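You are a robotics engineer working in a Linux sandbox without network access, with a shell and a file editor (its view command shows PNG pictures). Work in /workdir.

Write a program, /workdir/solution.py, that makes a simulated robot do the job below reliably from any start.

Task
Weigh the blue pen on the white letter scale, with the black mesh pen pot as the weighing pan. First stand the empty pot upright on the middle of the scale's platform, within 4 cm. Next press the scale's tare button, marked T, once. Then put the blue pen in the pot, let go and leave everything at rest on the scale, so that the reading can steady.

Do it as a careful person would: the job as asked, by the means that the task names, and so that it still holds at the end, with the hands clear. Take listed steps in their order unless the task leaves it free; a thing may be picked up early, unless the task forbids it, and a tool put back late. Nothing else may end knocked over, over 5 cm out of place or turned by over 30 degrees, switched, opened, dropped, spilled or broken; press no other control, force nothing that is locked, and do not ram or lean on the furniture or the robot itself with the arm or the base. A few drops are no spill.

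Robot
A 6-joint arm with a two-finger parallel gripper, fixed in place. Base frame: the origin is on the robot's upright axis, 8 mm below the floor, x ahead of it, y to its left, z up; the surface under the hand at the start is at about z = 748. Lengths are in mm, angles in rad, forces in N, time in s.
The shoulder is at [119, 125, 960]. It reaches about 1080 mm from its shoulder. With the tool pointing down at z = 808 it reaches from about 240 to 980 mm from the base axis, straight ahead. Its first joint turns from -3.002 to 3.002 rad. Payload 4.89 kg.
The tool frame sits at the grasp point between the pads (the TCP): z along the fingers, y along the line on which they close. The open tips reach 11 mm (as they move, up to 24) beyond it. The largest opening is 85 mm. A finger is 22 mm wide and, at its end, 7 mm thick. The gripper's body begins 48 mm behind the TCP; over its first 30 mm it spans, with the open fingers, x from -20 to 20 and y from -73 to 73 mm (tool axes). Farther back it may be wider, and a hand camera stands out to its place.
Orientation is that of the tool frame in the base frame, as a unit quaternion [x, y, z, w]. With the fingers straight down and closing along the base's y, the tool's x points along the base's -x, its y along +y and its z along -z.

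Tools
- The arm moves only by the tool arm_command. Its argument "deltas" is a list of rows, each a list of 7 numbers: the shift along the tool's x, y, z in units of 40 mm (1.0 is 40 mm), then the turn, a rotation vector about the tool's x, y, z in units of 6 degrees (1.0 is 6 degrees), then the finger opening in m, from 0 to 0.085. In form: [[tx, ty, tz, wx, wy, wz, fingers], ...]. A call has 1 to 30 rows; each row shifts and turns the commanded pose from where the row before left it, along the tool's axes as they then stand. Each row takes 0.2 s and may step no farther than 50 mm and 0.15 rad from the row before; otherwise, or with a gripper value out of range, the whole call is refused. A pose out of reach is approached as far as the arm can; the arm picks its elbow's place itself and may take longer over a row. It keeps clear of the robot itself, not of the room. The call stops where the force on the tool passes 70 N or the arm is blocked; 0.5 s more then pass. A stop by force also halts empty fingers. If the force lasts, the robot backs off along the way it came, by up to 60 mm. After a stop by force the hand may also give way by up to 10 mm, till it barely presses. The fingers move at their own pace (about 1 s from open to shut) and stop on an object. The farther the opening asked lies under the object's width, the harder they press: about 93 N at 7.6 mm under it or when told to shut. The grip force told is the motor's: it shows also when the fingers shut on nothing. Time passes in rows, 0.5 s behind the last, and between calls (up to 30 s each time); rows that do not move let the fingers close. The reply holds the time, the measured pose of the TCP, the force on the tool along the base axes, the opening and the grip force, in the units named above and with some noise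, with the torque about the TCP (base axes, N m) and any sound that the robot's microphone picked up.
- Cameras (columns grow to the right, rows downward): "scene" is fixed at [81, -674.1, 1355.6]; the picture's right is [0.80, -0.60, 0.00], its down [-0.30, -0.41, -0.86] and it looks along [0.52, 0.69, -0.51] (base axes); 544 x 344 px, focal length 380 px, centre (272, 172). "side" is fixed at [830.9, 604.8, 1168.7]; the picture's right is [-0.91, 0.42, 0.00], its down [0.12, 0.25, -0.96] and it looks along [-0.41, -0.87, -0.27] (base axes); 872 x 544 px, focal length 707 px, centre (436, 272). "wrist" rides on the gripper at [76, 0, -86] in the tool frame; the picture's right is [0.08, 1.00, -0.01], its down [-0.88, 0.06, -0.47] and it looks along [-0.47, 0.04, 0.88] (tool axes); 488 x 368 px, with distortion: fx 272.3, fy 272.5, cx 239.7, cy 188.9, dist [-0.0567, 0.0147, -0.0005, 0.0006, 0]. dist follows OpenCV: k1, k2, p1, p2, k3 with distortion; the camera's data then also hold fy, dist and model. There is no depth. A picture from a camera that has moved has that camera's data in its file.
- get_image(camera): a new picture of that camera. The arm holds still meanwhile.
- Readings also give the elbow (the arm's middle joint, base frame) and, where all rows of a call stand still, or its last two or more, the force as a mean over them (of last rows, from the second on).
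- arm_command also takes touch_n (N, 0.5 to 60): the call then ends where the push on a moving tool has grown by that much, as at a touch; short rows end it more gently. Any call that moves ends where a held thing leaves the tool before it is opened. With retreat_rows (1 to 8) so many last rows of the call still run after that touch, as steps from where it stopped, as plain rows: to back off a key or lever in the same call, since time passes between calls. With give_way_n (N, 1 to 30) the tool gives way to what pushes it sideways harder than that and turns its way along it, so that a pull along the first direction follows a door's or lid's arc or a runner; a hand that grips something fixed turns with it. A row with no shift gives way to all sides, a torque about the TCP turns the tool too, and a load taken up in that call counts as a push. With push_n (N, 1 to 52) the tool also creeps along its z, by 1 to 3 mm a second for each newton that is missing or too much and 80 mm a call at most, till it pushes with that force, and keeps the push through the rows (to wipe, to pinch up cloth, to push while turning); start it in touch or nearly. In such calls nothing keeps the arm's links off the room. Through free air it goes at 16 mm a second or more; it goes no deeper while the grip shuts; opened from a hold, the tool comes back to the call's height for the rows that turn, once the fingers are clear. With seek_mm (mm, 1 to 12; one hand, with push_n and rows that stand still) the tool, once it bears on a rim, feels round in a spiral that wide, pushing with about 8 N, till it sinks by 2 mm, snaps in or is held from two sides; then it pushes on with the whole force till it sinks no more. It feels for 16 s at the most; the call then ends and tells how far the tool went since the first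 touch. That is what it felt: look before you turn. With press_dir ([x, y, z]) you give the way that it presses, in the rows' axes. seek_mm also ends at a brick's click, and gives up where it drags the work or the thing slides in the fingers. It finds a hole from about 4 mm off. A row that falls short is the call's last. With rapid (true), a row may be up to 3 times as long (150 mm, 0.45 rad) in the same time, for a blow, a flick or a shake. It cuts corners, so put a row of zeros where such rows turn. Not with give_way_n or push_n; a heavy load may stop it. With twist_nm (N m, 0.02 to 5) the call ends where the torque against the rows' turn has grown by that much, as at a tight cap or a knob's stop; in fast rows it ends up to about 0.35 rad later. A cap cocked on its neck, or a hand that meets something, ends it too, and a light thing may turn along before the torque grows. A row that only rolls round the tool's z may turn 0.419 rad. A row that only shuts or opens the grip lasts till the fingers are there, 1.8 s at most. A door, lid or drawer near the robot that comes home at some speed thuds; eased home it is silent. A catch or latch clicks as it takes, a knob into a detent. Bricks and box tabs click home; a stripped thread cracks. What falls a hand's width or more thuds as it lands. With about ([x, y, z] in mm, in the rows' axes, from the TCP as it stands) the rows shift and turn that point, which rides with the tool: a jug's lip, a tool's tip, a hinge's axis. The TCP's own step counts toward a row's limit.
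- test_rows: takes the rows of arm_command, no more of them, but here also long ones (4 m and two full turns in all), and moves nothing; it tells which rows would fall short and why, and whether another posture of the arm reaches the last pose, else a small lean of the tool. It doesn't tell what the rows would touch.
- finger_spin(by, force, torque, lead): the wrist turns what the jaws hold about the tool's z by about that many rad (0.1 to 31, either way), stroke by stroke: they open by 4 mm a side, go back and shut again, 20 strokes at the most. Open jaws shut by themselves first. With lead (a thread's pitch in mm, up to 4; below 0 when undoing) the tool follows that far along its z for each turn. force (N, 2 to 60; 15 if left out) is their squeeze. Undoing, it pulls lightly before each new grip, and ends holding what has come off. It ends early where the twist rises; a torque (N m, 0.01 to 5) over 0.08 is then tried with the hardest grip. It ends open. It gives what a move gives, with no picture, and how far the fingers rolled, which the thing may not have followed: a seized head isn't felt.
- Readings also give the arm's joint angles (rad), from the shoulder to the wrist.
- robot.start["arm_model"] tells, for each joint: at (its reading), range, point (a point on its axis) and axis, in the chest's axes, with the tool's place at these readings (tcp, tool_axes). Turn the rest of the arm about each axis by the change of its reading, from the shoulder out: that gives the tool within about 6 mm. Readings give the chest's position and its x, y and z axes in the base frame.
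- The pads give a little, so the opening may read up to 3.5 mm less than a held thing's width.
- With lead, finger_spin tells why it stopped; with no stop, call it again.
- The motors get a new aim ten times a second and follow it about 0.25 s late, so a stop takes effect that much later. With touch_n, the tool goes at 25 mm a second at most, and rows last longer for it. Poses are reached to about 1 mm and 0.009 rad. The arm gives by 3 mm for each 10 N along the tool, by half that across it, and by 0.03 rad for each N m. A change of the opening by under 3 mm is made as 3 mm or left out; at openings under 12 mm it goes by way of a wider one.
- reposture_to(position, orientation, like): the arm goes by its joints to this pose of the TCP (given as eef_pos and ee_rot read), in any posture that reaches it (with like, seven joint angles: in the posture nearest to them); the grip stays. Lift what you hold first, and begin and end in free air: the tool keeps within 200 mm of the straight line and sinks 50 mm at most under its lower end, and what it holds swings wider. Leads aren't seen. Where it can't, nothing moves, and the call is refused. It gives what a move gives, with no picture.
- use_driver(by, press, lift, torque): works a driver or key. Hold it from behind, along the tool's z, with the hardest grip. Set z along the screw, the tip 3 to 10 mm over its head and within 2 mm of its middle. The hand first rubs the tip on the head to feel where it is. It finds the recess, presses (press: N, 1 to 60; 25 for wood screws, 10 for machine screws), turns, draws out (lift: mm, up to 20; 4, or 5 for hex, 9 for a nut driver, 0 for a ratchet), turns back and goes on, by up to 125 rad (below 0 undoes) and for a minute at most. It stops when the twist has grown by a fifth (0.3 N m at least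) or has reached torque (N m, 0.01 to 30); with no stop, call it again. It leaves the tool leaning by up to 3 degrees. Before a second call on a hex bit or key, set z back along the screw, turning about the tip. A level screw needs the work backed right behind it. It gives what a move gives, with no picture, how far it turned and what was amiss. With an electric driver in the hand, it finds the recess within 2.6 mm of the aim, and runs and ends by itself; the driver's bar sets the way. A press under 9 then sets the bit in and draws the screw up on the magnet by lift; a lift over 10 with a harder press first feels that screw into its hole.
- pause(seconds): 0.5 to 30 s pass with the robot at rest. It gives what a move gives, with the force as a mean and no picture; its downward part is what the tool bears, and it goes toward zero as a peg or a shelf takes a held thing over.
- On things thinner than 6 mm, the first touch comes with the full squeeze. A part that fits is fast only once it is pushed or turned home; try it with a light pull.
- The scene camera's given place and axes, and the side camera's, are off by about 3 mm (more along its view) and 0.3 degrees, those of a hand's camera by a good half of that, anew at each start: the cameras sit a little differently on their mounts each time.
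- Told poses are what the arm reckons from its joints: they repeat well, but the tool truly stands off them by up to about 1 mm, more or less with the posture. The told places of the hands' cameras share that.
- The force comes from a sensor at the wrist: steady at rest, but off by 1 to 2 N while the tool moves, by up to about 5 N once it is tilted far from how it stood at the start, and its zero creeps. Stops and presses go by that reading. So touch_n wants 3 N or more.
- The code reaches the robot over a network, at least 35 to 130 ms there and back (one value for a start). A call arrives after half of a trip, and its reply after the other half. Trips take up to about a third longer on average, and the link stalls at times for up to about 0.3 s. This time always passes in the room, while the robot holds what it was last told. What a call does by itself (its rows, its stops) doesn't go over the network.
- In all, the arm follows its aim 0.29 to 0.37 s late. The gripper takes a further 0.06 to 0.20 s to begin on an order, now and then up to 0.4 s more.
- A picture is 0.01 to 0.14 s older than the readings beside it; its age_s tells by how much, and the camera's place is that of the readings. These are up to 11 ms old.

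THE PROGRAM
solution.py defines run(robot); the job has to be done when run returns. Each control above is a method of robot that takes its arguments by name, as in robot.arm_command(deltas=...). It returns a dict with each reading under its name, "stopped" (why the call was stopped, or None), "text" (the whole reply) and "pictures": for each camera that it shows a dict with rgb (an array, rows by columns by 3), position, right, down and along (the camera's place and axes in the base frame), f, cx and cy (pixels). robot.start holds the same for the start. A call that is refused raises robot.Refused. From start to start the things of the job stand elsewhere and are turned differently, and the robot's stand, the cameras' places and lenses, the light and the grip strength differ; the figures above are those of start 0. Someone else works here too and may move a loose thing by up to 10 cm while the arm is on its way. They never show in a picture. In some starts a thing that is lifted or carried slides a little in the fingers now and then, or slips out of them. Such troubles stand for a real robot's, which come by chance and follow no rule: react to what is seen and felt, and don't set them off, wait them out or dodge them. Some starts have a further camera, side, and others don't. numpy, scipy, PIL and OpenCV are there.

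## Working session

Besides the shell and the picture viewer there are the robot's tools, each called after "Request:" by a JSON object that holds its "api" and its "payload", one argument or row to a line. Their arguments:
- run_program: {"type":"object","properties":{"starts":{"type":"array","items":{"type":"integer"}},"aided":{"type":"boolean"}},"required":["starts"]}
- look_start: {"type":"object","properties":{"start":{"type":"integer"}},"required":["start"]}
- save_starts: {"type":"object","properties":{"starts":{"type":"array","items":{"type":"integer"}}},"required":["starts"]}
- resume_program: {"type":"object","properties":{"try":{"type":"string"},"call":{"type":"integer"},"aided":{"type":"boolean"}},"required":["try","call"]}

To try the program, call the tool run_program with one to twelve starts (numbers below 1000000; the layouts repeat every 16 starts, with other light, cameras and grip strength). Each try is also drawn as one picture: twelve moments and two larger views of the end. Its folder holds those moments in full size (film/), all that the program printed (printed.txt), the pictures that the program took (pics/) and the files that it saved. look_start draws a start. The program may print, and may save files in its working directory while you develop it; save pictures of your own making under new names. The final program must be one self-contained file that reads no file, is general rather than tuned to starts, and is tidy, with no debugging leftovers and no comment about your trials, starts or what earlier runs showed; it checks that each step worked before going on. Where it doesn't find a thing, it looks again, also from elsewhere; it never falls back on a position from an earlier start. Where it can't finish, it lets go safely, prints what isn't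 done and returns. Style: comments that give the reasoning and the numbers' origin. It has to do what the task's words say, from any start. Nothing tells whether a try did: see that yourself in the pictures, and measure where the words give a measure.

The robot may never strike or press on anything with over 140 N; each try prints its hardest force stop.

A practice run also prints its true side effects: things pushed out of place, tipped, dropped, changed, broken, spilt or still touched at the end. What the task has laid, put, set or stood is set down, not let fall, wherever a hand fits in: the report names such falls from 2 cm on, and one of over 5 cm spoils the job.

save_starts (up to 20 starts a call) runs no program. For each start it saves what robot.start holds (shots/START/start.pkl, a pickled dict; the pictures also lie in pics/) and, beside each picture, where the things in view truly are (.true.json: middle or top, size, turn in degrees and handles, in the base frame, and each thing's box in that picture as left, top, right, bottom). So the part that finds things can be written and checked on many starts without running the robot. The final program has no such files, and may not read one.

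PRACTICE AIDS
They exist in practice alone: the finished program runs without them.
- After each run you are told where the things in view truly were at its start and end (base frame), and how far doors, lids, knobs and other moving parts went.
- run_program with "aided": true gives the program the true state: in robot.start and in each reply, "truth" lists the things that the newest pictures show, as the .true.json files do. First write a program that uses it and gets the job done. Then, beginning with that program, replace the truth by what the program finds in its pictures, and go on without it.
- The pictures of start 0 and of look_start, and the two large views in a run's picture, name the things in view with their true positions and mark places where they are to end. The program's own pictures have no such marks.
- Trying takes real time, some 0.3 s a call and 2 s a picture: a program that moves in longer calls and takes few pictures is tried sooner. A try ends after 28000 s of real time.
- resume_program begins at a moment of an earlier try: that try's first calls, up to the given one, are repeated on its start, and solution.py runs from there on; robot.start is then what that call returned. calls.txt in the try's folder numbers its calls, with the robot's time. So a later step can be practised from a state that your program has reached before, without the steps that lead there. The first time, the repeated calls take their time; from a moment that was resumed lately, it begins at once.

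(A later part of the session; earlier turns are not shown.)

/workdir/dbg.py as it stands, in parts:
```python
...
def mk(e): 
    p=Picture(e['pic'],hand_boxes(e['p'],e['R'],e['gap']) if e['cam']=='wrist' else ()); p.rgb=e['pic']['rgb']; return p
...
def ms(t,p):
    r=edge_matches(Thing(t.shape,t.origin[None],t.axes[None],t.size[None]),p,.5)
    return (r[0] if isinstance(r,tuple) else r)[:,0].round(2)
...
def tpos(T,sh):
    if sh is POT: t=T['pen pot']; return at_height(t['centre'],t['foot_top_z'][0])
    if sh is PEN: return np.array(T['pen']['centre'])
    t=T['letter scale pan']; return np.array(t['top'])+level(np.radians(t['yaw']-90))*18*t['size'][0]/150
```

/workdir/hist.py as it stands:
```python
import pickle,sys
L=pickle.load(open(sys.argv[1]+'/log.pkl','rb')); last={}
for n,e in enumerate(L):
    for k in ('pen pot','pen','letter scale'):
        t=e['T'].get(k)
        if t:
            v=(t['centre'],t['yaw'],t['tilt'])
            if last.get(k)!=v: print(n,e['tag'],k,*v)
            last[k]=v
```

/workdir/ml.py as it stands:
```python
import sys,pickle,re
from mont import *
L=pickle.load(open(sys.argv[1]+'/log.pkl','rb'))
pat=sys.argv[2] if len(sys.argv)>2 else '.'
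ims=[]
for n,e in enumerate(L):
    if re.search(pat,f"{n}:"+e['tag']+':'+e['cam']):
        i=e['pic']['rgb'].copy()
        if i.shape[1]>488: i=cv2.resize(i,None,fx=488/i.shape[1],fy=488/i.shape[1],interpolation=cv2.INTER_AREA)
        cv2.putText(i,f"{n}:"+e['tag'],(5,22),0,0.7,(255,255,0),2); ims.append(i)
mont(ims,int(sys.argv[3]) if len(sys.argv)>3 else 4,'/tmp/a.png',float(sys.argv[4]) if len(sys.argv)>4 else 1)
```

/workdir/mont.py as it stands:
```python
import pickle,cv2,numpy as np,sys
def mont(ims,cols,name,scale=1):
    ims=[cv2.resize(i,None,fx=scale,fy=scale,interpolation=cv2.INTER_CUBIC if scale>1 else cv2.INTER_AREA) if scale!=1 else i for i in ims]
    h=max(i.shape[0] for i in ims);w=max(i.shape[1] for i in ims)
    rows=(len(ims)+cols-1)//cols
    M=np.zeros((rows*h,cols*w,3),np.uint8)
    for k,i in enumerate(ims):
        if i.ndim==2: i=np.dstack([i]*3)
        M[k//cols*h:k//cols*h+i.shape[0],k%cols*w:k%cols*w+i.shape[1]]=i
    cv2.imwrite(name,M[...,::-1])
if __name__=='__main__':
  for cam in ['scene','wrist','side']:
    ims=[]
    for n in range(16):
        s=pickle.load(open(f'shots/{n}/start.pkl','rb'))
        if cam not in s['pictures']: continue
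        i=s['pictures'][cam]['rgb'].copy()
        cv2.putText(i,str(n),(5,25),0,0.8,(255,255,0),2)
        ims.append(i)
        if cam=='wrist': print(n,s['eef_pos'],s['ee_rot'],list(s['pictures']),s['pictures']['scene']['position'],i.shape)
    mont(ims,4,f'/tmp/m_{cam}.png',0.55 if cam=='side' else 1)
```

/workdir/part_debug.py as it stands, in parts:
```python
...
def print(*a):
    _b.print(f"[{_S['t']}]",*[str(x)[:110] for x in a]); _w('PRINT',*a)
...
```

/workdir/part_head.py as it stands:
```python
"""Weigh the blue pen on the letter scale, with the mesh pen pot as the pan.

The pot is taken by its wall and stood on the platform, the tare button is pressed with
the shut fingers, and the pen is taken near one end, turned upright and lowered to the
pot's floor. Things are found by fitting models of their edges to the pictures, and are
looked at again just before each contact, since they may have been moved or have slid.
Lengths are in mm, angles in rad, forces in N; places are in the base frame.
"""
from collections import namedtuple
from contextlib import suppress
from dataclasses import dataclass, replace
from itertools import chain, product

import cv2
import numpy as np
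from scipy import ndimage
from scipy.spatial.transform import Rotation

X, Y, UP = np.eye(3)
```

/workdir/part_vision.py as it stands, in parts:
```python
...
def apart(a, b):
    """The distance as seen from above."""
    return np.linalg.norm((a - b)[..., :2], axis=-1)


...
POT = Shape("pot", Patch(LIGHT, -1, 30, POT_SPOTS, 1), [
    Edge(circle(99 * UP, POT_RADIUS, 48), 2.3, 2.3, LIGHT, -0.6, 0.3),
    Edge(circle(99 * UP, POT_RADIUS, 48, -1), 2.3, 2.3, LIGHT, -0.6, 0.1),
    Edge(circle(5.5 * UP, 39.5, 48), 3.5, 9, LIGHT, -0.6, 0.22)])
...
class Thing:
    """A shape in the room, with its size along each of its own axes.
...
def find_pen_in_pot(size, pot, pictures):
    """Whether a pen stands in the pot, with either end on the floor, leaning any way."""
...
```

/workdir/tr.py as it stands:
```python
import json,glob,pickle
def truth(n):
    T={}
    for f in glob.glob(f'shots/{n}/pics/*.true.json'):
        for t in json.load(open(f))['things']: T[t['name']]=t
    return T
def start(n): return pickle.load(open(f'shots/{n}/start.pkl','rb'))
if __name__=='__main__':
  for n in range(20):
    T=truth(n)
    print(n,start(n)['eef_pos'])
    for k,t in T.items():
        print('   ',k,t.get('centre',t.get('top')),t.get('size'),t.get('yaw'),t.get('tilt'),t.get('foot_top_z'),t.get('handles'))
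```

Request:
{"api": "run_program", "payload": {
  "starts": [16,17,18,19,20,21,22,23,24,25,26,27],
  "aided": true
}}

```text
start 16: the program ran to its end; ended at 299 s after 208 calls; force stops 0; side effects: none; picture: runs/009_start16/film.png
truly, at the start (base frame, mm): pen pot middle [625.0, 88.0, 799.0], turned -83.0 degrees; letter scale pan top [696.0, -148.0, 767.0], turned -95.0 degrees; letter scale tare button middle [585.0, -195.0, 768.0], slid to -0.0 (shut 0.0, open 2.0); pen middle [480.0, -307.0, 753.0], turned 27.0 degrees
truly, at the end (base frame, mm): pen pot middle [696.0, -148.0, 817.0], turned -82.0 degrees; letter scale pan top [696.0, -148.0, 767.0], turned -95.0 degrees; letter scale tare button middle [585.0, -195.0, 768.0], slid to -0.0 (shut 0.0, open 2.0); pen middle [701.0, -152.0, 831.0], turned 165.0 degrees; letter scale middle [678.0, -147.0, 758.0], turned -95.0 degrees
truly, parts that move: letter scale tare button slides from 0 (shut) to 2 (open) mm: -0 at the start, -0 to -0 on the way, -0 at the end; letterbox door turns from 0 (shut) to 112 (open) degrees: 0 at the start, 0 to 0 on the way, 0 at the end; top drawer slides from 0 (shut) to 391 (open) mm: 0 at the start, 0 to 0 on the way, 0 at the end
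[139.4] Setback: the pen is no longer where it was.
[196.7] Setback: a move was stopped in row 8: the held thing left the tool.
[298.8] Done: the pen rests in the pot on the tared scale.

start 17: the program ran to its end; ended at 1361 s after 683 calls; force stops 0; side effects: none; picture: runs/009_start17/film.png
truly, at the start (base frame, mm): pen pot middle [514.0, 254.0, 750.0], turned -1.0 degrees; letter scale pan top [624.0, 0.0, 720.0], turned -64.0 degrees; letter scale tare button middle [557.0, -92.0, 721.0], slid to -0.0 (shut 0.0, open 2.0); pen middle [496.0, -194.0, 708.0], turned -87.0 degrees
truly, at the end (base frame, mm): pen pot middle [624.0, 1.0, 768.0], turned -1.0 degrees; letter scale pan top [624.0, 0.0, 720.0], turned -64.0 degrees; letter scale tare button middle [557.0, -92.0, 721.0], slid to -0.0 (shut 0.0, open 2.0); pen middle [638.0, -1.0, 785.0], turned 0.0 degrees; letter scale middle [609.0, -8.0, 712.0], turned -64.0 degrees; black key middle [804.0, 237.0, 841.0], turned 6.0 degrees; letterbox door middle [806.0, 295.0, 837.0], turned to 0.0 degrees (shut 0.0, open 112.0); letterbox middle [849.0, 299.0, 845.0], turned -84.0 degrees; rubber stamp middle [851.0, -229.0, 741.0], turned -97.0 degrees
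truly, parts that move: letter scale tare button slides from 0 (shut) to 2 (open) mm: -0 at the start, -0 to -0 on the way, -0 at the end; letterbox door turns from 0 (shut) to 112 (open) degrees: 0 at the start, 0 to 0 on the way, 0 at the end; top drawer slides from 0 (shut) to 369 (open) mm: 0 at the start, 0 to 0 on the way, 0 at the end; letterbox lock turns from 0 (shut) to 90 (open) degrees: 0 at the start, 0 to 0 on the way, 0 at the end
[182.5] Setback: the pen is not to be seen in the pot.
[360.6] Setback: the pen is nowhere to be seen.
[522.5] Setback: the pen is nowhere to be seen.
[680.1] Setback: the pen is nowhere to be seen.
[845.1] Setback: the pen is nowhere to be seen.
[1010.4] Setback: the pen is nowhere to be seen.
[1189.0] Setback: the pen is nowhere to be seen.
[1360.9] Setback: the pen is nowhere to be seen.
[1360.9] Not done: put the pen in the pot, see that the pot is still in place, take the hand clear (the pen is nowhere

start 18: the program ran to its end; ended at 261 s after 179 calls; force stops 0; side effects: none; picture: runs/009_start18/film.png
truly, at the start (base frame, mm): pen pot middle [662.0, 101.0, 788.0], turned -36.0 degrees; letter scale pan top [679.0, -192.0, 757.0], turned -78.0 degrees; letter scale tare button middle [586.0, -269.0, 758.0], slid to -0.0 (shut 0.0, open 2.0); pen middle [543.0, -418.0, 743.0], turned 87.0 degrees; black key middle [905.0, 120.0, 884.0], turned -4.0 degrees; letter scale middle [661.0, -196.0, 747.0], turned -78.0 degrees
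truly, at the end (base frame, mm): pen pot middle [679.0, -194.0, 807.0], turned -34.0 degrees; letter scale pan top [679.0, -192.0, 757.0], turned -78.0 degrees; letter scale tare button middle [586.0, -269.0, 758.0], slid to -0.0 (shut 0.0, open 2.0); pen middle [683.0, -198.0, 822.0], turned -16.0 degrees; letter scale middle [661.0, -196.0, 747.0], turned -78.0 degrees
truly, parts that move: letter scale tare button slides from 0 (shut) to 2 (open) mm: -0 at the start, -0 to -0 on the way, -0 at the end; letterbox door turns from 0 (shut) to 112 (open) degrees: 0 at the start, 0 to 0 on the way, 0 at the end
[154.9] Setback: a move was stopped in row 5: the held thing left the tool.
[261.3] Done: the pen rests in the pot on the tared scale.

start 19: the program ran to its end; ended at 199 s after 143 calls; force stops 0; side effects: none; picture: runs/009_start19/film.png
truly, at the start (base frame, mm): pen pot middle [600.0, 55.0, 739.0], turned 65.0 degrees; letter scale pan top [681.0, -219.0, 709.0], turned -103.0 degrees; letter scale tare button middle [571.0, -249.0, 710.0], slid to -0.0 (shut 0.0, open 2.0); pen middle [507.0, -346.0, 696.0], turned 22.0 degrees; letter scale middle [664.0, -216.0, 700.0], turned -103.0 degrees
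truly, at the end (base frame, mm): pen pot middle [677.0, -219.0, 756.0], turned 68.0 degrees; letter scale pan top [681.0, -219.0, 709.0], turned -103.0 degrees; letter scale tare button middle [571.0, -249.0, 710.0], slid to -0.0 (shut 0.0, open 2.0); pen middle [683.0, -223.0, 770.0], turned -18.0 degrees; letter scale middle [664.0, -216.0, 700.0], turned -103.0 degrees
truly, parts that move: letter scale tare button slides from 0 (shut) to 2 (open) mm: -0 at the start, -0 to -0 on the way, -0 at the end; letterbox door turns from 0 (shut) to 112 (open) degrees: 0 at the start, 0 to 0 on the way, 0 at the end; letterbox lock turns from 0 (shut) to 90 (open) degrees: 0 at the start, 0 to 0 on the way, 0 at the end; top drawer slides from 0 (shut) to 370 (open) mm: 0 at the start, 0 to 0 on the way, 0 at the end
[198.7] Done: the pen rests in the pot on the tared scale.

start 20: the program ran to its end; ended at 250 s after 174 calls; force stops 0; side effects: none; picture: runs/009_start20/film.png
truly, at the start (base frame, mm): pen pot middle [549.0, 82.0, 733.0], turned 97.0 degrees; letter scale pan top [624.0, -96.0, 703.0], turned -85.0 degrees; letter scale tare button middle [530.0, -158.0, 704.0], slid to -0.0 (shut 0.0, open 2.0); pen middle [519.0, -279.0, 690.0], turned 42.0 degrees; black key middle [814.0, 144.0, 822.0], turned 1.0 degrees; letterbox door middle [822.0, 200.0, 818.0], turned to 0.0 degrees (shut 0.0, open 112.0); letter scale middle [607.0, -98.0, 694.0], turned -85.0 degrees; letterbox middle [864.0, 201.0, 826.0], turned -89.0 degrees; brown envelope middle [872.0, 193.0, 793.0], turned -179.0 degrees
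truly, at the end (base frame, mm): pen pot middle [623.0, -97.0, 750.0], turned 99.0 degrees; letter scale pan top [624.0, -96.0, 703.0], turned -85.0 degrees; letter scale tare button middle [530.0, -158.0, 704.0], slid to -0.0 (shut 0.0, open 2.0); pen middle [628.0, -95.0, 763.0], turned 176.0 degrees; letter scale middle [607.0, -98.0, 694.0], turned -85.0 degrees; black key middle [814.0, 144.0, 822.0], turned 1.0 degrees
truly, parts that move: letter scale tare button slides from 0 (shut) to 2 (open) mm: -0 at the start, -0 to -0 on the way, -0 at the end; letterbox door turns from 0 (shut) to 112 (open) degrees: 0 at the start, 0 to 0 on the way, 0 at the end; letterbox lock turns from 0 (shut) to 90 (open) degrees: 0 at the start, 0 to 0 on the way, 0 at the end
[146.3] Setback: a move was stopped in row 5: the held thing left the tool.
[250.2] Done: the pen rests in the pot on the tared scale.

start 21: the program ran to its end; ended at 213 s after 145 calls; force stops 0; side effects: none; picture: runs/009_start21/film.png
truly, at the start (base frame, mm): pen pot middle [608.0, -9.0, 795.0], turned 132.0 degrees; letter scale pan top [647.0, -257.0, 763.0], turned -81.0 degrees; letter scale tare button middle [550.0, -330.0, 764.0], slid to -0.0 (shut 0.0, open 2.0); pen middle [471.0, -584.0, 749.0], turned -98.0 degrees; letter scale middle [629.0, -260.0, 754.0], turned -81.0 degrees; ink pad middle [703.0, -455.0, 752.0], turned -108.0 degrees; pink envelope middle [625.0, -576.0, 745.0], turned -5.0 degrees
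truly, at the end (base frame, mm): pen pot middle [646.0, -260.0, 814.0], turned 133.0 degrees; letter scale pan top [647.0, -257.0, 763.0], turned -81.0 degrees; letter scale tare button middle [550.0, -330.0, 764.0], slid to -0.0 (shut 0.0, open 2.0); pen middle [652.0, -258.0, 828.0], turned 159.0 degrees; letter scale middle [629.0, -260.0, 754.0], turned -81.0 degrees
truly, parts that move: letter scale tare button slides from 0 (shut) to 2 (open) mm: -0 at the start, -0 to -0 on the way, -0 at the end; letterbox lock turns from 0 (shut) to 90 (open) degrees: 0 at the start, 0 to 0 on the way, 0 at the end; letterbox door turns from 0 (shut) to 112 (open) degrees: 0 at the start, 0 to 0 on the way, 0 at the end; desk lamp switch slides from 0 (shut) to 2 (open) mm: -0 at the start, -0 to -0 on the way, -0 at the end
[212.8] Done: the pen rests in the pot on the tared scale.

start 22: the program ran to its end; ended at 191 s after 143 calls; force stops 0; side effects: none; picture: runs/009_start22/film.png
truly, at the start (base frame, mm): pen pot middle [512.0, 207.0, 793.0], turned 90.0 degrees; letter scale pan top [642.0, -2.0, 761.0], turned -105.0 degrees; letter scale tare button middle [523.0, -28.0, 762.0], slid to -0.0 (shut 0.0, open 2.0); pen middle [472.0, -203.0, 748.0], turned -78.0 degrees; pencil middle [414.0, -301.0, 746.0], turned -105.0 degrees; ink pad middle [674.0, -356.0, 750.0], turned -47.0 degrees; letter scale middle [624.0, 3.0, 752.0], turned -105.0 degrees
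truly, at the end (base frame, mm): pen pot middle [641.0, -1.0, 812.0], turned 97.0 degrees; letter scale pan top [642.0, -2.0, 761.0], turned -105.0 degrees; letter scale tare button middle [523.0, -28.0, 762.0], slid to -0.0 (shut 0.0, open 2.0); pen middle [647.0, -1.0, 826.0], turned 7.0 degrees; letter scale middle [624.0, 3.0, 752.0], turned -105.0 degrees; pencil middle [414.0, -301.0, 746.0], turned -105.0 degrees; black key middle [813.0, 267.0, 890.0], turned 4.0 degrees
truly, parts that move: letter scale tare button slides from 0 (shut) to 2 (open) mm: -0 at the start, -0 to -0 on the way, -0 at the end; letterbox door turns from 0 (shut) to 112 (open) degrees: 0 at the start, 0 to 0 on the way, 0 at the end; letterbox lock turns from 0 (shut) to 90 (open) degrees: 0 at the start, 0 to 0 on the way, 0 at the end
[191.4] Done: the pen rests in the pot on the tared scale.

start 23: the program ran to its end; ended at 196 s after 142 calls; force stops 0; side effects: none; picture: runs/009_start23/film.png
truly, at the start (base frame, mm): pen pot middle [638.0, 84.0, 718.0], turned 14.0 degrees; letter scale pan top [770.0, -208.0, 690.0], turned -109.0 degrees; letter scale tare button middle [661.0, -225.0, 691.0], slid to -0.0 (shut 0.0, open 2.0); pen middle [536.0, -326.0, 678.0], turned 118.0 degrees; pencil middle [614.0, -461.0, 676.0], turned -96.0 degrees; ink pad middle [760.0, -472.0, 680.0], turned -104.0 degrees; pink envelope middle [680.0, -587.0, 673.0], turned -4.0 degrees
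truly, at the end (base frame, mm): pen pot middle [768.0, -206.0, 735.0], turned 10.0 degrees; letter scale pan top [770.0, -208.0, 690.0], turned -109.0 degrees; letter scale tare button middle [661.0, -225.0, 691.0], slid to -0.0 (shut 0.0, open 2.0); pen middle [773.0, -209.0, 748.0], turned 166.0 degrees; letter scale middle [754.0, -203.0, 681.0], turned -109.0 degrees
truly, parts that move: letter scale tare button slides from 0 (shut) to 2 (open) mm: -0 at the start, -0 to -0 on the way, -0 at the end; letterbox door turns from 0 (shut) to 112 (open) degrees: 0 at the start, 0 to 0 on the way, 0 at the end; letterbox lock turns from 0 (shut) to 90 (open) degrees: 0 at the start, 0 to 0 on the way, 0 at the end
[195.8] Done: the pen rests in the pot on the tared scale.

start 24: the program ran to its end; ended at 198 s after 142 calls; force stops 0; side effects: none; picture: runs/009_start24/film.png
truly, at the start (base frame, mm): pen pot middle [545.0, 60.0, 747.0], turned 81.0 degrees; letter scale pan top [659.0, -185.0, 717.0], turned -92.0 degrees; letter scale tare button middle [556.0, -234.0, 718.0], slid to -0.0 (shut 0.0, open 2.0); pen middle [522.0, -374.0, 704.0], turned 113.0 degrees
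truly, at the end (base frame, mm): pen pot middle [659.0, -185.0, 764.0], turned 81.0 degrees; letter scale pan top [659.0, -185.0, 717.0], turned -92.0 degrees; letter scale tare button middle [556.0, -234.0, 718.0], slid to -0.0 (shut 0.0, open 2.0); pen middle [664.0, -184.0, 777.0], turned 172.0 degrees; letter scale middle [642.0, -185.0, 708.0], turned -92.0 degrees; ink pad middle [694.0, -369.0, 707.0], turned -105.0 degrees
truly, parts that move: letter scale tare button slides from 0 (shut) to 2 (open) mm: -0 at the start, -0 to -0 on the way, -0 at the end; letterbox door turns from 0 (shut) to 112 (open) degrees: 0 at the start, 0 to 0 on the way, 0 at the end
[197.6] Done: the pen rests in the pot on the tared scale.

start 25: the program ran to its end; ended at 308 s after 212 calls; force stops 0; side effects: none; picture: runs/009_start25/film.png
truly, at the start (base frame, mm): pen pot middle [630.0, -16.0, 744.0], turned 136.0 degrees; letter scale pan top [674.0, -209.0, 714.0], turned -91.0 degrees; letter scale tare button middle [573.0, -260.0, 715.0], slid to -0.0 (shut 0.0, open 2.0); pen middle [551.0, -488.0, 702.0], turned -89.0 degrees; letter scale middle [657.0, -209.0, 705.0], turned -91.0 degrees
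truly, at the end (base frame, mm): pen pot middle [673.0, -209.0, 761.0], turned 137.0 degrees; letter scale pan top [674.0, -209.0, 714.0], turned -91.0 degrees; letter scale tare button middle [573.0, -260.0, 715.0], slid to -0.0 (shut 0.0, open 2.0); pen middle [678.0, -210.0, 775.0], turned -17.0 degrees; letter scale middle [657.0, -209.0, 705.0], turned -91.0 degrees
truly, parts that move: letter scale tare button slides from 0 (shut) to 2 (open) mm: -0 at the start, -0 to -0 on the way, -0 at the end; letterbox door turns from 0 (shut) to 112 (open) degrees: 0 at the start, 0 to 0 on the way, 0 at the end
[146.6] Setback: a move was stopped in row 5: the held thing left the tool.
[205.4] Setback: a move was stopped in row 9: the held thing left the tool.
[308.2] Done: the pen rests in the pot on the tared scale.

start 26: the program ran to its end; ended at 287 s after 197 calls; force stops 0; side effects: none; picture: runs/009_start26/film.png
truly, at the start (base frame, mm): pen pot middle [614.0, 18.0, 787.0], turned -178.0 degrees; letter scale pan top [707.0, -270.0, 755.0], turned -108.0 degrees; letter scale tare button middle [587.0, -290.0, 756.0], slid to -0.0 (shut 0.0, open 2.0); pen middle [553.0, -445.0, 741.0], turned 71.0 degrees; letter scale middle [689.0, -265.0, 746.0], turned -108.0 degrees; ink pad middle [713.0, -469.0, 744.0], turned -119.0 degrees; pencil middle [419.0, -575.0, 740.0], turned -86.0 degrees
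truly, at the end (base frame, mm): pen pot middle [705.0, -269.0, 806.0], turned 179.0 degrees; letter scale pan top [707.0, -270.0, 755.0], turned -108.0 degrees; letter scale tare button middle [587.0, -290.0, 756.0], slid to -0.0 (shut 0.0, open 2.0); pen middle [710.0, -275.0, 819.0], turned -25.0 degrees; letter scale middle [689.0, -265.0, 746.0], turned -108.0 degrees
truly, parts that move: letter scale tare button slides from 0 (shut) to 2 (open) mm: -0 at the start, -0 to -0 on the way, -0 at the end; letterbox door turns from 0 (shut) to 112 (open) degrees: 0 at the start, 0 to 0 on the way, 0 at the end
[38.4] Setback: the pot is no longer where it was.
[182.8] Setback: a move was stopped in row 10: the held thing left the tool.
[286.7] Done: the pen rests in the pot on the tared scale.

start 27: the program ran to its end; ended at 241 s after 171 calls; force stops 0; side effects: none; picture: runs/009_start27/film.png
truly, at the start (base frame, mm): pen pot middle [511.0, -36.0, 718.0], turned -146.0 degrees; letter scale pan top [713.0, -151.0, 689.0], turned -83.0 degrees; letter scale tare button middle [622.0, -214.0, 690.0], slid to -0.0 (shut 0.0, open 2.0); pen middle [435.0, -275.0, 677.0], turned 112.0 degrees; black key middle [806.0, 177.0, 806.0], turned 2.0 degrees; letterbox door middle [813.0, 233.0, 802.0], turned to 0.0 degrees (shut 0.0, open 112.0); letterbox lock middle [822.0, 170.0, 807.0], turned to 0.0 degrees (shut 0.0, open 90.0); letterbox middle [855.0, 234.0, 810.0], turned -88.0 degrees
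truly, at the end (base frame, mm): pen pot middle [713.0, -151.0, 735.0], turned -146.0 degrees; letter scale pan top [713.0, -151.0, 689.0], turned -83.0 degrees; letter scale tare button middle [622.0, -214.0, 690.0], slid to -0.0 (shut 0.0, open 2.0); pen middle [716.0, -140.0, 748.0], turned -169.0 degrees; letter scale middle [696.0, -153.0, 681.0], turned -83.0 degrees; pencil middle [535.0, -429.0, 676.0], turned -70.0 degrees
truly, parts that move: letter scale tare button slides from 0 (shut) to 2 (open) mm: -0 at the start, -0 to -0 on the way, -0 at the end; letterbox door turns from 0 (shut) to 112 (open) degrees: 0 at the start, 0 to 0 on the way, 0 at the end; letterbox lock turns from 0 (shut) to 90 (open) degrees: 0 at the start, 0 to 0 on the way, 0 at the end; top drawer slides from 0 (shut) to 357 (open) mm: 0 at the start, 0 to 0 on the way, 0 at the end; middle drawer slides from 0 (shut) to 357 (open) mm: 0 at the start, 0 to 0 on the way, 0 at the end
[140.5] Setback: the pen is no longer where it was.
[241.0] Done: the pen rests in the pot on the tared scale.
```

```bash
cd /workdir && for n in 16 18 20 25 26 22 17; do echo "== $n"; grep -E 'HOLD|SOUND|PRINT|INPOT' runs/009_start$n/trace.txt | head -14 | cut -c1-150; done; python3 ml.py runs/009_start17 '^(3[0-9]):' 4 0.8
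```

```text
== 16
[49.0] HOLD pot [0.5 1.  2.2] tilt 1.2 0 [-0.8 -1.4] [0.55 0.37 0.46] [ 1.4  0.5 -7.4]
[53.3] HOLD pot [0.3 0.8 1.3] tilt 0.5 0 [-0.8 -1.4] [0.56 0.37 0.41] [ 1.2  0.3 -6.6]
[57.8] HOLD pot [0.1 1.5 1.5] tilt 1.0 0 [-0.8 -1.4] [0.53 0.44 0.41] [ 1.2  0.7 -6.7]
[60.5] HOLD pot [1.1 1.3 1.2] tilt 1.1 0 [-0.8 -1.4] [0.53 0.42 0.45] [ 1.3  0.9 -6.8]
[139.4] PRINT Setback: the pen is no longer where it was.
[150.9] INPOT False
[196.7] PRINT Setback: a move was stopped in row 8: the held thing left the tool.
[211.3] INPOT False
[256.9] HOLD pen [-4.8  1.2  1.7] pitch -73.7 80 -4.6 [0.8  0.83 0.82 0.83 0.64] [-3.9 -0.2 18.5]
[260.6] HOLD pen [-5.6  0.9  1.5] pitch -74.9 82 -4.6 [0.79 0.84 0.82 0.78 0.65] [-4.3 -0.4 18.8]
[282.8] INPOT True
[298.8] PRINT Done: the pen rests in the pot on the tared scale.
== 18
[47.1] HOLD pot [-1.2  0.9  2.7] tilt 1.0 0 [-1.4 -1.3] [0.63 0.24 0.5 ] [ 0.5 -0.7 -7.2]
[51.5] HOLD pot [-1.   1.5  2.8] tilt 1.0 0 [-1.4 -1.3] [0.63 0.24 0.51] [ 0.8 -0.9 -6.9]
[56.0] HOLD pot [-1.2  0.6  2.6] tilt 1.1 0 [-1.4 -1.3] [0.61 0.24 0.49] [ 1.1 -0.7 -6.9]
[60.1] HOLD pot [-1.3  1.3  2.4] tilt 0.9 0 [-1.4 -1.3] [0.61 0.24 0.53] [ 1.  -1.2 -7.1]
[154.9] PRINT Setback: a move was stopped in row 5: the held thing left the tool.
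[168.9] INPOT False
[218.3] HOLD pen [-3.3  0.5 -1.5] pitch 76.3 81 -3.6 [0.74 0.32 0.66 0.88 0.62] [-3.  -1.3 17.3]
[222.1] HOLD pen [-3.4  0.3 -1.2] pitch 75.6 80 -3.6 [0.71 0.32 0.64 0.89 0.63] [-2.8 -1.4 16.8]
[245.0] INPOT True
[261.3] PRINT Done: the pen rests in the pot on the tared scale.
== 20
[44.2] HOLD pot [1.6 0.7 2.7] tilt 1.5 0 [-1.5 -1.5] [0.6  0.27 0.5 ] [ 1.1  1.3 -7.2]
[48.9] HOLD pot [1.5 0.7 1.7] tilt 1.7 0 [-1.5 -1.5] [0.63 0.3  0.48] [ 0.5  1.9 -6.5]
[53.2] HOLD pot [1.3 0.3 1.3] tilt 1.1 0 [-1.5 -1.5] [0.53 0.35 0.51] [ 1.1  0.6 -6. ]
[146.3] PRINT Setback: a move was stopped in row 5: the held thing left the tool.
[159.2] INPOT False
[208.1] HOLD pen [-2.7 -1.4  0.9] pitch -73.6 76 -3.2 [0.81 0.87 0.89 0.73 0.64] [-5.  -1.2 20.5]
[211.9] HOLD pen [-1.4 -1.6  1.2] pitch -75.0 77 -3.2 [0.77 0.84 0.85 0.76 0.61] [-5.6 -1.8 21.9]
[234.0] INPOT True
[250.2] PRINT Done: the pen rests in the pot on the tared scale.
== 25
[43.5] HOLD pot [-0.6 -0.2  0.5] tilt 1.1 0 [-1.2 -0.8] [0.61 0.4  0.53] [ 1.  -0.3 -7.8]
[48.1] HOLD pot [-0.7  0.7  0.3] tilt 0.5 0 [-1.2 -0.8] [0.49 0.4  0.49] [ 1.3 -2.2 -7.5]
[52.4] HOLD pot [-0.9 -0.   0.6] tilt 0.7 0 [-1.2 -0.8] [0.51 0.42 0.5 ] [ 1.4 -1.6 -7.2]
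[146.6] PRINT Setback: a move was stopped in row 5: the held thing left the tool.
[160.5] INPOT False
[205.4] PRINT Setback: a move was stopped in row 9: the held thing left the tool.
[219.2] INPOT False
[264.9] HOLD pen [-1.  -0.6 -0.7] pitch 77.3 80 -3.2 [0.68 0.   0.67 0.87 0.62] [-5.  -0.6 19.3]
[269.2] HOLD pen [-1.4 -0.6 -2.4] pitch 78.1 79 -3.2 [0.7  0.32 0.51 0.83 0.34] [-2.4 -1.3 18. ]
[291.8] INPOT True
[308.2] PRINT Done: the pen rests in the pot on the tared scale.
== 26
[38.4] PRINT Setback: the pot is no longer where it was.
[71.8] HOLD pot [-0.7 -1.3 -2. ] tilt 1.6 0 [-1.7 -1.3] [0.54 0.47 0.45] [-1.4 -0.3 -6.5]
[76.3] HOLD pot [ 0.4 -0.9 -2.3] tilt 1.4 0 [-1.7 -1.3] [0.56 0.46 0.49] [-1.2  0.3 -5.8]
[80.8] HOLD pot [ 0.2 -0.3 -2.3] tilt 1.3 0 [-1.7 -1.3] [0.56 0.43 0.45] [-1.2  0.1 -6.1]
[85.4] HOLD pot [ 1.1 -1.  -2.8] tilt 1.0 0 [-1.7 -1.3] [0.53 0.47 0.45] [-1.3  0.1 -5.3]
[88.5] HOLD pot [ 1.6 -1.5 -3.9] tilt 1.1 0 [-1.7 -1.3] [0.54 0.46 0.44] [-1.6  0.5 -4.7]
[182.8] PRINT Setback: a move was stopped in row 10: the held thing left the tool.
[194.4] INPOT False
[244.3] HOLD pen [ 1.8  1.8 -1. ] pitch 76.6 76 -4.4 [0.79 0.29 0.75 0.95 0.68] [-5.8  0.3 21.7]
[248.1] HOLD pen [ 1.5  0.8 -1.3] pitch 74.9 74 -4.4 [0.77 0.28 0.74 0.97 0.66] [-5.9 -2.  21.6]
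[269.9] INPOT True
[286.7] PRINT Done: the pen rests in the pot on the tared scale.
== 22
[45.6] HOLD pot [ 0.9 -0.5 -3.7] tilt 0.2 0 [-1.8 -1. ] [0.53 0.42 0.43] [-0.5 -0.2 -6. ]
[49.8] HOLD pot [ 0.7 -0.9 -3. ] tilt 0.9 0 [-1.8 -1. ] [0.6  0.14 0.43] [-1.7  0.6 -8.3]
[54.7] HOLD pot [ 1.7 -1.  -4.5] tilt 0.9 1 [-1.8 -1. ] [0.52 0.46 0.41] [-0.9  0.4 -5.9]
[57.2] HOLD pot [ 1.4 -1.4 -5.4] tilt 1.3 1 [-1.8 -1. ] [0.55 0.42 0.4 ] [-1.3  1.  -6. ]
[150.5] HOLD pen [ 3.1  1.3 -3. ] pitch 77.6 75 -4.1 [0.77 0.32 0.71 0.93 0.64] [-7.2  0.7 22.9]
[154.2] HOLD pen [ 2.5  1.  -2.6] pitch 74.7 72 -4.1 [0.78 0.31 0.73 0.89 0.66] [-7.1  0.7 23. ]
[175.7] INPOT True
[191.4] PRINT Done: the pen rests in the pot on the tared scale.
== 17
[47.0] HOLD pot [ 1.2 -0.5 -2.1] tilt 1.2 0 [-1.4 -1.7] [0.48 0.5  0.51] [-0.4  0.4 -4.7]
[51.2] HOLD pot [ 1.8 -0.4 -2.4] tilt 2.7 0 [-1.4 -1.7] [0.66 0.48 0.46] [-2.1  2.6 -4.8]
[55.6] HOLD pot [ 2.  -0.4 -2.3] tilt 2.7 0 [-1.4 -1.7] [0.65 0.45 0.44] [-2.2  2.9 -4.9]
[60.0] HOLD pot [ 2.  -0.4 -2.6] tilt 2.5 0 [-1.4 -1.7] [0.67 0.43 0.47] [-2.1  2.4 -5.1]
[156.9] HOLD pen [-2.1  0.7 -0.5] pitch 77.5 75 -3.9 [0.72 0.   0.69 0.88 0.54] [-4.2 -0.5 18.8]
[160.6] HOLD pen [-1.6 -0.2 -1.5] pitch 75.6 73 -3.9 [0.68 0.17 0.62 0.7  0.5 ] [-3.7 -1.8 19.8]
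[182.5] INPOT False
[182.5] PRINT Setback: the pen is not to be seen in the pot.
[189.2] INPOT False
[360.6] PRINT Setback: the pen is nowhere to be seen.
[369.9] INPOT False
[522.5] PRINT Setback: the pen is nowhere to be seen.
[531.6] INPOT False
[680.1] PRINT Setback: the pen is nowhere to be seen.
```

View /tmp/a.png

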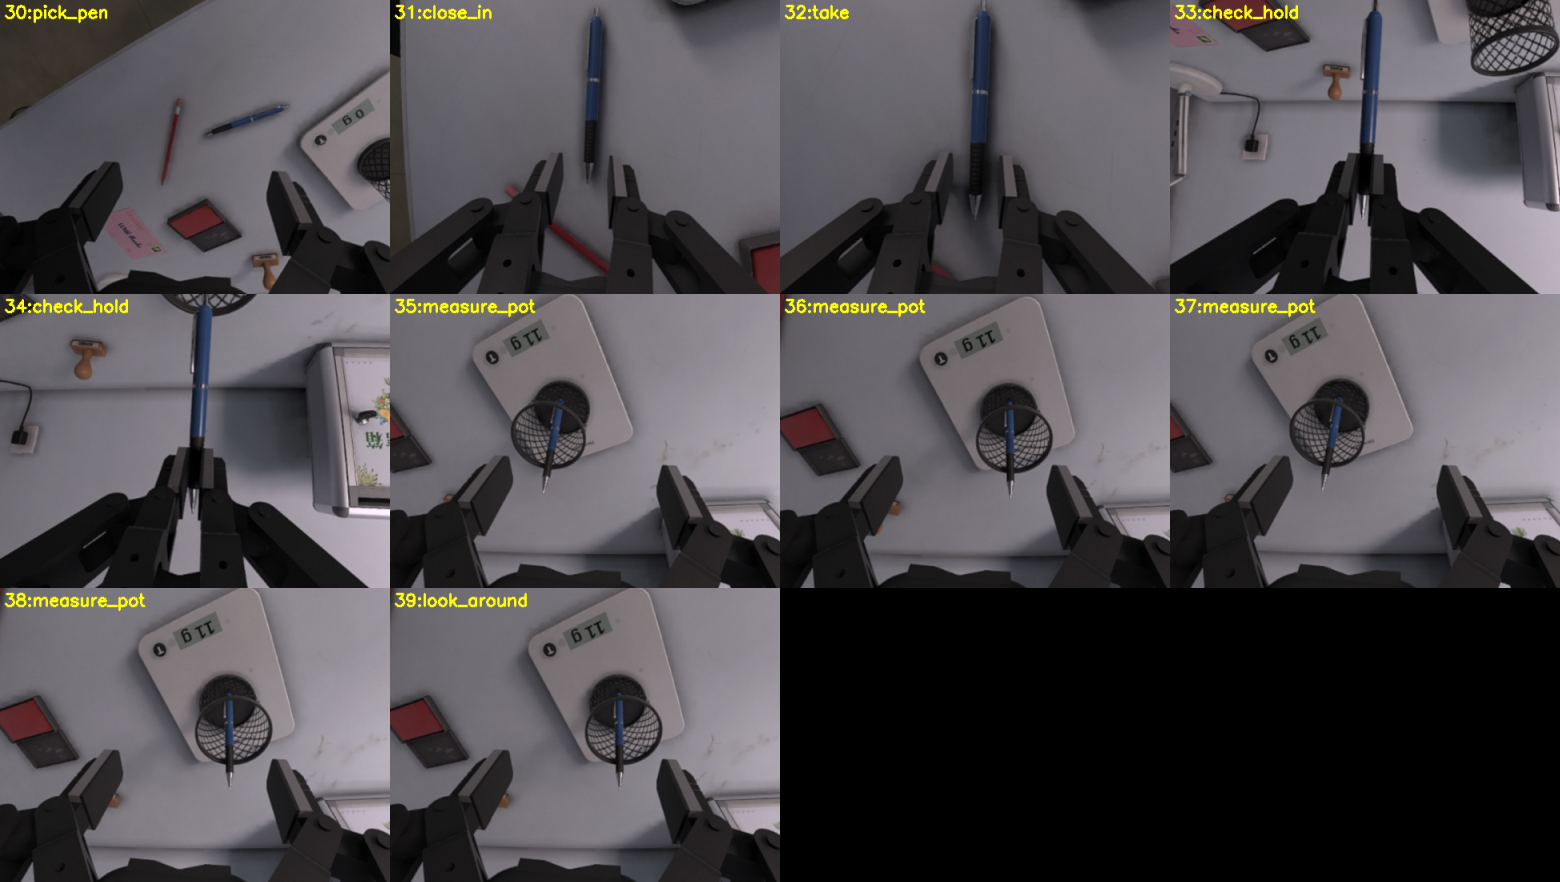

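```bash
cd /workdir && cat > t_inpot.py <<'E'
from dbg import *
import glob,sys
np.set_printoptions(suppress=True,linewidth=200)
_fit=fit; last=[]
def fit(*a,**k):
    r=_fit(*a,**k); last.append(r); return r
import dbg; dbg.fit=fit
for d in sorted(glob.glob('runs/00[789]_*')+glob.glob('runs/01*')):
    try: L=pickle.load(open(d+'/log.pkl','rb'))
    except Exception: continue
    seen=set()
    for n in range(len(L)-1):
        if L[n]['tag']==L[n+1]['tag']=='measure_pot' and 'pen' in L[n+1]['T']:
            T=L[n+1]['T']; o=tpos(T,POT); c=np.array(T['pen']['centre']); inside=apart(c,o)<40
            if n<12 or inside in seen: continue
            seen.add(inside)
            pot=Thing(POT,o,np.eye(3),(np.array(T['pen pot']['size'])-1.3)/[82,82,101])
            P=[mk(L[n]),mk(L[n+1])]; last.clear()
            r=find_pen_in_pot(np.full(3,(T['pen']['size'][0]-3.8)/146),pot,P)
            t=max(last,key=lambda t:min(ms(t,p)[0] for p in P))
            print(d[5:],inside,r,'' if inside==r else 'WRONG',(t.origin-c).round() if inside else '',T['pen']['tilt'],round(np.degrees(np.arcsin(t.axes[2,0]))),[ms(t,p)[:3] for p in P])
E
python3 t_inpot.py | sed 's/array//g; s/, dtype=float32//g' | sort -k2,2 -s
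```

```text
007_start1 False False   0 70 [([0.1 , 0.08, 0.01]), ([ 0.01,  0.15, -0.02])]
007_start12 False False   0 53 [([0.  , 0.11, 0.01]), ([ 0.  , -0.  ,  0.03])]
007_start15 False False   0 -71 [([0.  , 0.01, 0.22]), ([0.01, 0.06, 0.03])]
007_start5 False False   0 50 [([ 0.01, -0.  ,  0.  ]), ([0.02, 0.04, 0.  ])]
008_start10 False False   0 -69 [([0.02, 0.01, 0.44]), ([0.  , 0.01, 0.01])]
008_start11 False False   0 -57 [([0.02, 0.29, 0.06]), ([-0.01,  0.03,  0.  ])]
008_start13 False False   0 48 [([0.06, 0.17, 0.01]), ([0.01, 0.06, 0.04])]
008_start2 False False   0 51 [([0.01, 0.14, 0.05]), ([-0.01, -0.01,  0.08])]
008_start3 False False   0 50 [([ 0.02, -0.02,  0.  ]), ([-0.01,  0.02,  0.06])]
008_start4 False False   0 48 [([0.02, 0.2 , 0.02]), ([0.01, 0.01, 0.05])]
008_start6 False False   0 50 [([0.02, 0.01, 0.04]), ([ 0.01, -0.  ,  0.04])]
008_start7 False False   0 55 [([-0.01, -0.05, -0.01]), ([0.04, 0.24, 0.02])]
008_start8 False False   0 51 [([0.05, 0.11, 0.01]), ([ 0.04, -0.01,  0.01])]
008_start9 False False   0 64 [([0.04, 0.22, 0.07]), ([0.01, 0.06, 0.01])]
009_start16 False False   0 52 [([ 0.  ,  0.01, -0.01]), ([0.  , 0.13, 0.05])]
009_start17 False False   0 -73 [([0.  , 0.  , 0.12]), ([ 0.  , -0.  ,  0.01])]
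009_start18 False False   0 51 [([ 0.01,  0.05, -0.01]), ([0.  , 0.03, 0.02])]
009_start19 False False   0 53 [([0.02, 0.13, 0.06]), ([ 0.01, -0.04,  0.05])]
009_start20 False False   0 51 [([0.  , 0.09, 0.03]), ([ 0.01, -0.01,  0.02])]
009_start21 False False   0 -56 [([-0.  ,  0.3 ,  0.18]), ([-0.01,  0.26, -0.01])]
009_start22 False False   0 49 [([0.02, 0.  , 0.01]), ([0.01, 0.04, 0.01])]
009_start23 False False   0 -53 [([-0.01,  0.26, -0.  ]), ([0.05, 0.16, 0.  ])]
009_start24 False False   0 48 [([0.02, 0.02, 0.02]), ([0.01, 0.04, 0.  ])]
009_start25 False False   0 52 [([ 0.02, -0.  ,  0.01]), ([0.01, 0.08, 0.01])]
009_start26 False False   0 50 [([-0.  , -0.01,  0.03]), ([0.02, 0.  , 0.05])]
009_start27 False False   0 50 [([-0.  ,  0.01, -0.01]), ([ 0.  ,  0.07, -0.02])]
007_start1 True True  [-3.  3.  1.] 55 54 [([0.66, 0.47, 0.71]), ([0.67, 0.47, 0.7 ])]
007_start12 True True  [-0. -1.  2.] 63 -55 [([ 0.67, -0.03,  0.68]), ([ 0.62, -0.  ,  0.65])]
007_start15 True True  [ 0. -3.  0.] 55 -54 [([ 0.68, -0.06,  0.74]), ([ 0.73, -0.04,  0.76])]
007_start5 True True  [-0.  3.  1.] 57 54 [([0.68, 0.55, 0.71]), ([0.67, 0.54, 0.69])]
008_start10 True True  [-1. -1.  0.] 66 -61 [([ 0.58, -0.05,  0.75]), ([ 0.71, -0.03,  0.74])]
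008_start11 True True  [-2. -1. -0.] 58 -54 [([0.56, 0.01, 0.68]), ([0.67, 0.01, 0.68])]
008_start13 True True  [-2.  1. -0.] 62 61 [([0.69, 0.49, 0.71]), ([0.67, 0.58, 0.63])]
008_start2 True True  [-1. -2.  1.] 66 -56 [([ 0.74, -0.02,  0.71]), ([ 0.71, -0.02,  0.71])]
008_start3 True True  [ 1.  1. -0.] 55 54 [([0.59, 0.49, 0.55]), ([0.58, 0.55, 0.5 ])]
008_start4 True True  [-1. -0.  1.] 55 -53 [([0.66, 0.01, 0.7 ]), ([0.73, 0.01, 0.71])]
008_start6 True True  [-2.  1.  0.] 58 55 [([0.63, 0.57, 0.67]), ([0.62, 0.53, 0.68])]
008_start7 True True  [ 3. -2.  2.] 60 -54 [([ 0.57, -0.07,  0.69]), ([ 0.59, -0.04,  0.69])]
008_start8 True True  [-0.  2.  2.] 54 54 [([0.66, 0.48, 0.69]), ([0.65, 0.48, 0.67])]
008_start9 True True  [ 0. -3. -1.] 62 -55 [([ 0.71, -0.04,  0.62]), ([ 0.69, -0.01,  0.66])]
009_start16 True True  [-2. -2.  2.] 59 -54 [([ 0.72, -0.07,  0.71]), ([ 0.66, -0.03,  0.72])]
009_start17 True False WRONG [-19.   1.  -7.] 61 -48 [([0.4 , 0.1 , 0.54]), ([0.06, 0.05, 0.08])]
009_start18 True True  [-3. -0.  2.] 80 55 [([0.56, 0.58, 0.6 ]), ([0.49, 0.56, 0.59])]
009_start19 True True  [-4.  1.  3.] 58 54 [([0.64, 0.49, 0.73]), ([0.65, 0.53, 0.6 ])]
009_start20 True True  [-1. -1.  3.] 55 -54 [([ 0.8 , -0.03,  0.79]), ([ 0.81, -0.02,  0.81])]
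009_start21 True True  [-1. -2. -0.] 60 -54 [([ 0.61, -0.03,  0.67]), ([ 0.53, -0.02,  0.69])]
009_start22 True True  [ 0.  2. -4.] 54 54 [([0.65, 0.5 , 0.62]), ([0.63, 0.52, 0.58])]
009_start23 True True  [ 2. -1.  1.] 55 -54 [([ 0.63, -0.04,  0.68]), ([ 0.65, -0.03,  0.67])]
009_start24 True True  [-2. -1.  2.] 55 -54 [([ 0.69, -0.02,  0.64]), ([ 0.69, -0.02,  0.68])]
009_start25 True True  [-1.  0.  1.] 71 54 [([0.48, 0.44, 0.48]), ([0.51, 0.48, 0.44])]
009_start26 True True  [-0. -0.  0.] 93 55 [([0.64, 0.49, 0.69]), ([0.63, 0.53, 0.62])]
009_start27 True True  [-1. -1.  4.] 64 -56 [([ 0.7 , -0.04,  0.63]), ([ 0.66, -0.03,  0.66])]
```

```bash
cd /workdir && for n in 16 18 20 25 26; do echo "== $n"; grep -B7 'left the tool' runs/009_start$n/trace.txt | grep '#' | cut -c1-150; python3 hist.py runs/009_start$n | grep ' pen \['; done
```

```text
== 16
[183.4] # 134 pick_pen 7 4 [392.0, -269.6, 790.8] [-0.8, 1.8, -1.3] 28.4 j7 1.173 
[187.9] # 135 pick_pen 21 3 [392.4, -268.9, 774.1] [-0.8, 1.9, 0.0] 28.4 j7 1.175 stopped in row 20: the force on the tool changed b
[188.8] # 136 pick_pen 1  [392.2, -269.0, 775.0] [-1.2, 2.1, -0.4] 28.4 j7 1.175 
[191.6] # 139 take 1  [392.2, -268.9, 774.8] [-1.2, 2.0, -0.5] 12.8 j7 1.175 
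[194.4] # 141 pick_pen 5  [391.8, -268.4, 860.3] [-1.0, 2.8, -1.9] 12.8 j7 1.175 
[196.7] # 142 stand_pen 27  [420.4, -256.7, 888.1] [-0.3, 0.9, -0.6] 0.0 j7 0.929 stopped in row 8: the held thing left the tool; th
0 look_around pen [480.0, -307.0, 753.0] 27.0 0
30 close_in pen [427.0, -239.0, 753.0] 40.0 179
41 measure_pot pen [548.0, -252.0, 752.0] 96.0 54
50 check_hold pen [594.0, -266.0, 961.0] 163.0 80
51 check_hold pen [712.0, -154.0, 961.0] 166.0 82
52 measure_pot pen [701.0, -152.0, 831.0] 165.0 59
== 18
[141.3] # 105 close_in 1  [535.3, -478.9, 799.1] [0.8, -0.3, 1.3] 28.4 j7 0.52 
[143.5] # 106 pick_pen 7 4 [537.7, -464.0, 780.3] [0.5, -1.4, 1.1] 28.4 j7 0.532 
[147.9] # 107 pick_pen 22 3 [537.2, -463.6, 764.2] [0.5, -0.9, 2.2] 28.4 j7 0.532 stopped in row 19: the force on the tool changed b
[148.8] # 108 pick_pen 1  [537.2, -463.6, 765.3] [0.7, -0.6, 1.5] 28.4 j7 0.532 
[151.9] # 111 take 1  [537.2, -463.6, 765.3] [0.8, -0.7, 1.8] 10.1 j7 0.532 
[154.9] # 113 pick_pen 5  [537.0, -463.8, 851.3] [0.4, -0.4, 1.1] 0.0 j7 0.532 stopped in row 5: the held thing left the tool; th
0 look_around pen [543.0, -418.0, 743.0] 87.0 0
32 measure_pot pen [541.0, -418.0, 744.0] 88.0 54
41 check_hold pen [589.0, -326.0, 954.0] -16.0 81
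42 check_hold pen [691.0, -201.0, 955.0] -18.0 80
43 measure_pot pen [683.0, -198.0, 822.0] -16.0 80
== 20
[133.7] # 100 close_in 1  [561.6, -238.6, 746.2] [0.0, -0.7, 0.7] 27.6 j7 -1.22 
[135.9] # 101 pick_pen 7 4 [550.3, -249.0, 727.1] [0.4, -0.6, 0.9] 27.6 j7 -1.246 
[139.9] # 102 pick_pen 22 3 [550.4, -249.0, 712.1] [0.2, -0.5, 0.8] 27.6 j7 -1.246 stopped in row 17: the force on the tool changed b
[140.9] # 103 pick_pen 1  [550.6, -249.1, 713.2] [0.3, -0.6, 0.3] 27.6 j7 -1.246 
[143.7] # 106 take 1  [550.5, -249.1, 713.1] [0.2, -0.5, 0.5] 8.9 j7 -1.246 
[146.3] # 108 pick_pen 8  [549.8, -249.0, 795.3] [0.4, -0.3, -0.5] 0.0 j7 -1.25 stopped in row 5: the held thing left the tool; th
0 look_around pen [519.0, -279.0, 690.0] 42.0 0
29 measure_pot pen [520.0, -278.0, 690.0] 42.0 0
38 check_hold pen [545.0, -232.0, 888.0] 171.0 76
39 check_hold pen [636.0, -101.0, 886.0] 171.0 77
40 measure_pot pen [628.0, -95.0, 763.0] 176.0 55
== 25
[133.9] # 100 close_in 1  [552.1, -545.3, 756.1] [-0.7, -1.0, -0.2] 28.1 j7 0.433 
[136.1] # 101 pick_pen 7 4 [552.2, -529.7, 735.6] [-0.6, -1.1, 0.0] 28.1 j7 0.442 
[139.8] # 102 pick_pen 21 3 [551.8, -529.8, 723.0] [0.0, -1.4, 1.1] 28.1 j7 0.442 stopped in row 16: the force on the tool changed b
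[140.8] # 103 pick_pen 1  [551.9, -529.8, 724.2] [-0.1, -1.6, 0.1] 28.1 j7 0.442 
[143.8] # 106 take 1  [551.9, -529.8, 724.3] [-0.3, -1.7, 0.2] 8.9 j7 0.442 
[146.6] # 108 pick_pen 5  [551.7, -529.9, 805.6] [0.1, -1.0, 0.2] 0.0 j7 0.442 stopped in row 5: the held thing left the tool; th
[192.7] # 138 pick_pen 7 4 [551.0, -446.6, 735.1] [-0.4, 1.2, -0.6] 27.5 j7 -2.491 
[196.3] # 139 pick_pen 21 3 [551.3, -446.6, 722.8] [0.0, 1.9, 0.1] 27.5 j7 -2.491 stopped in row 15: the force on the tool changed b
[197.3] # 140 pick_pen 1  [551.2, -446.4, 723.9] [0.3, 1.9, -0.6] 27.5 j7 -2.491 
[199.9] # 143 take 1  [551.2, -446.4, 723.9] [0.1, 1.9, -0.5] 11.6 j7 -2.491 
[202.8] # 145 pick_pen 5  [551.3, -446.2, 806.5] [-0.5, 1.5, -0.4] 11.6 j7 -2.491 
[205.4] # 146 stand_pen 24  [565.8, -417.5, 848.1] [-0.4, 0.8, 0.3] 0.0 j7 -1.957 stopped in row 9: the held thing left the tool; th
0 look_around pen [551.0, -488.0, 702.0] -89.0 0
29 measure_pot pen [550.0, -490.0, 702.0] -88.0 0
38 measure_pot pen [556.0, -469.0, 703.0] -104.0 54
47 check_hold pen [619.0, -360.0, 899.0] -24.0 80
48 check_hold pen [689.0, -215.0, 899.0] -20.0 79
49 measure_pot pen [678.0, -210.0, 775.0] -17.0 71
== 26
[169.7] # 124 pick_pen 7 4 [535.2, -488.9, 774.1] [-1.6, -1.2, -1.3] 27.6 j7 0.747 
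[173.4] # 125 pick_pen 22 3 [534.9, -489.2, 761.9] [-2.2, -1.3, -1.1] 27.6 j7 0.747 stopped in row 15: the force on the tool changed b
[174.3] # 126 pick_pen 1  [534.9, -489.1, 762.9] [-1.8, -1.1, -1.3] 27.6 j7 0.747 
[177.3] # 129 take 1  [534.9, -489.2, 762.9] [-2.0, -1.2, -1.1] 10.3 j7 0.747 
[180.1] # 131 pick_pen 5  [534.7, -488.6, 844.2] [-1.8, -1.2, -1.7] 10.3 j7 0.745 
[182.8] # 132 stand_pen 21  [568.0, -446.0, 914.9] [-0.8, -1.1, 0.5] 0.0 j7 0.258 stopped in row 10: the held thing left the tool; t
0 look_around pen [553.0, -445.0, 741.0] 71.0 0
37 measure_pot pen [579.0, -510.0, 741.0] 81.0 18
46 check_hold pen [630.0, -411.0, 948.0] -22.0 76
47 check_hold pen [723.0, -278.0, 951.0] -23.0 74
48 measure_pot pen [710.0, -275.0, 819.0] -25.0 93
```

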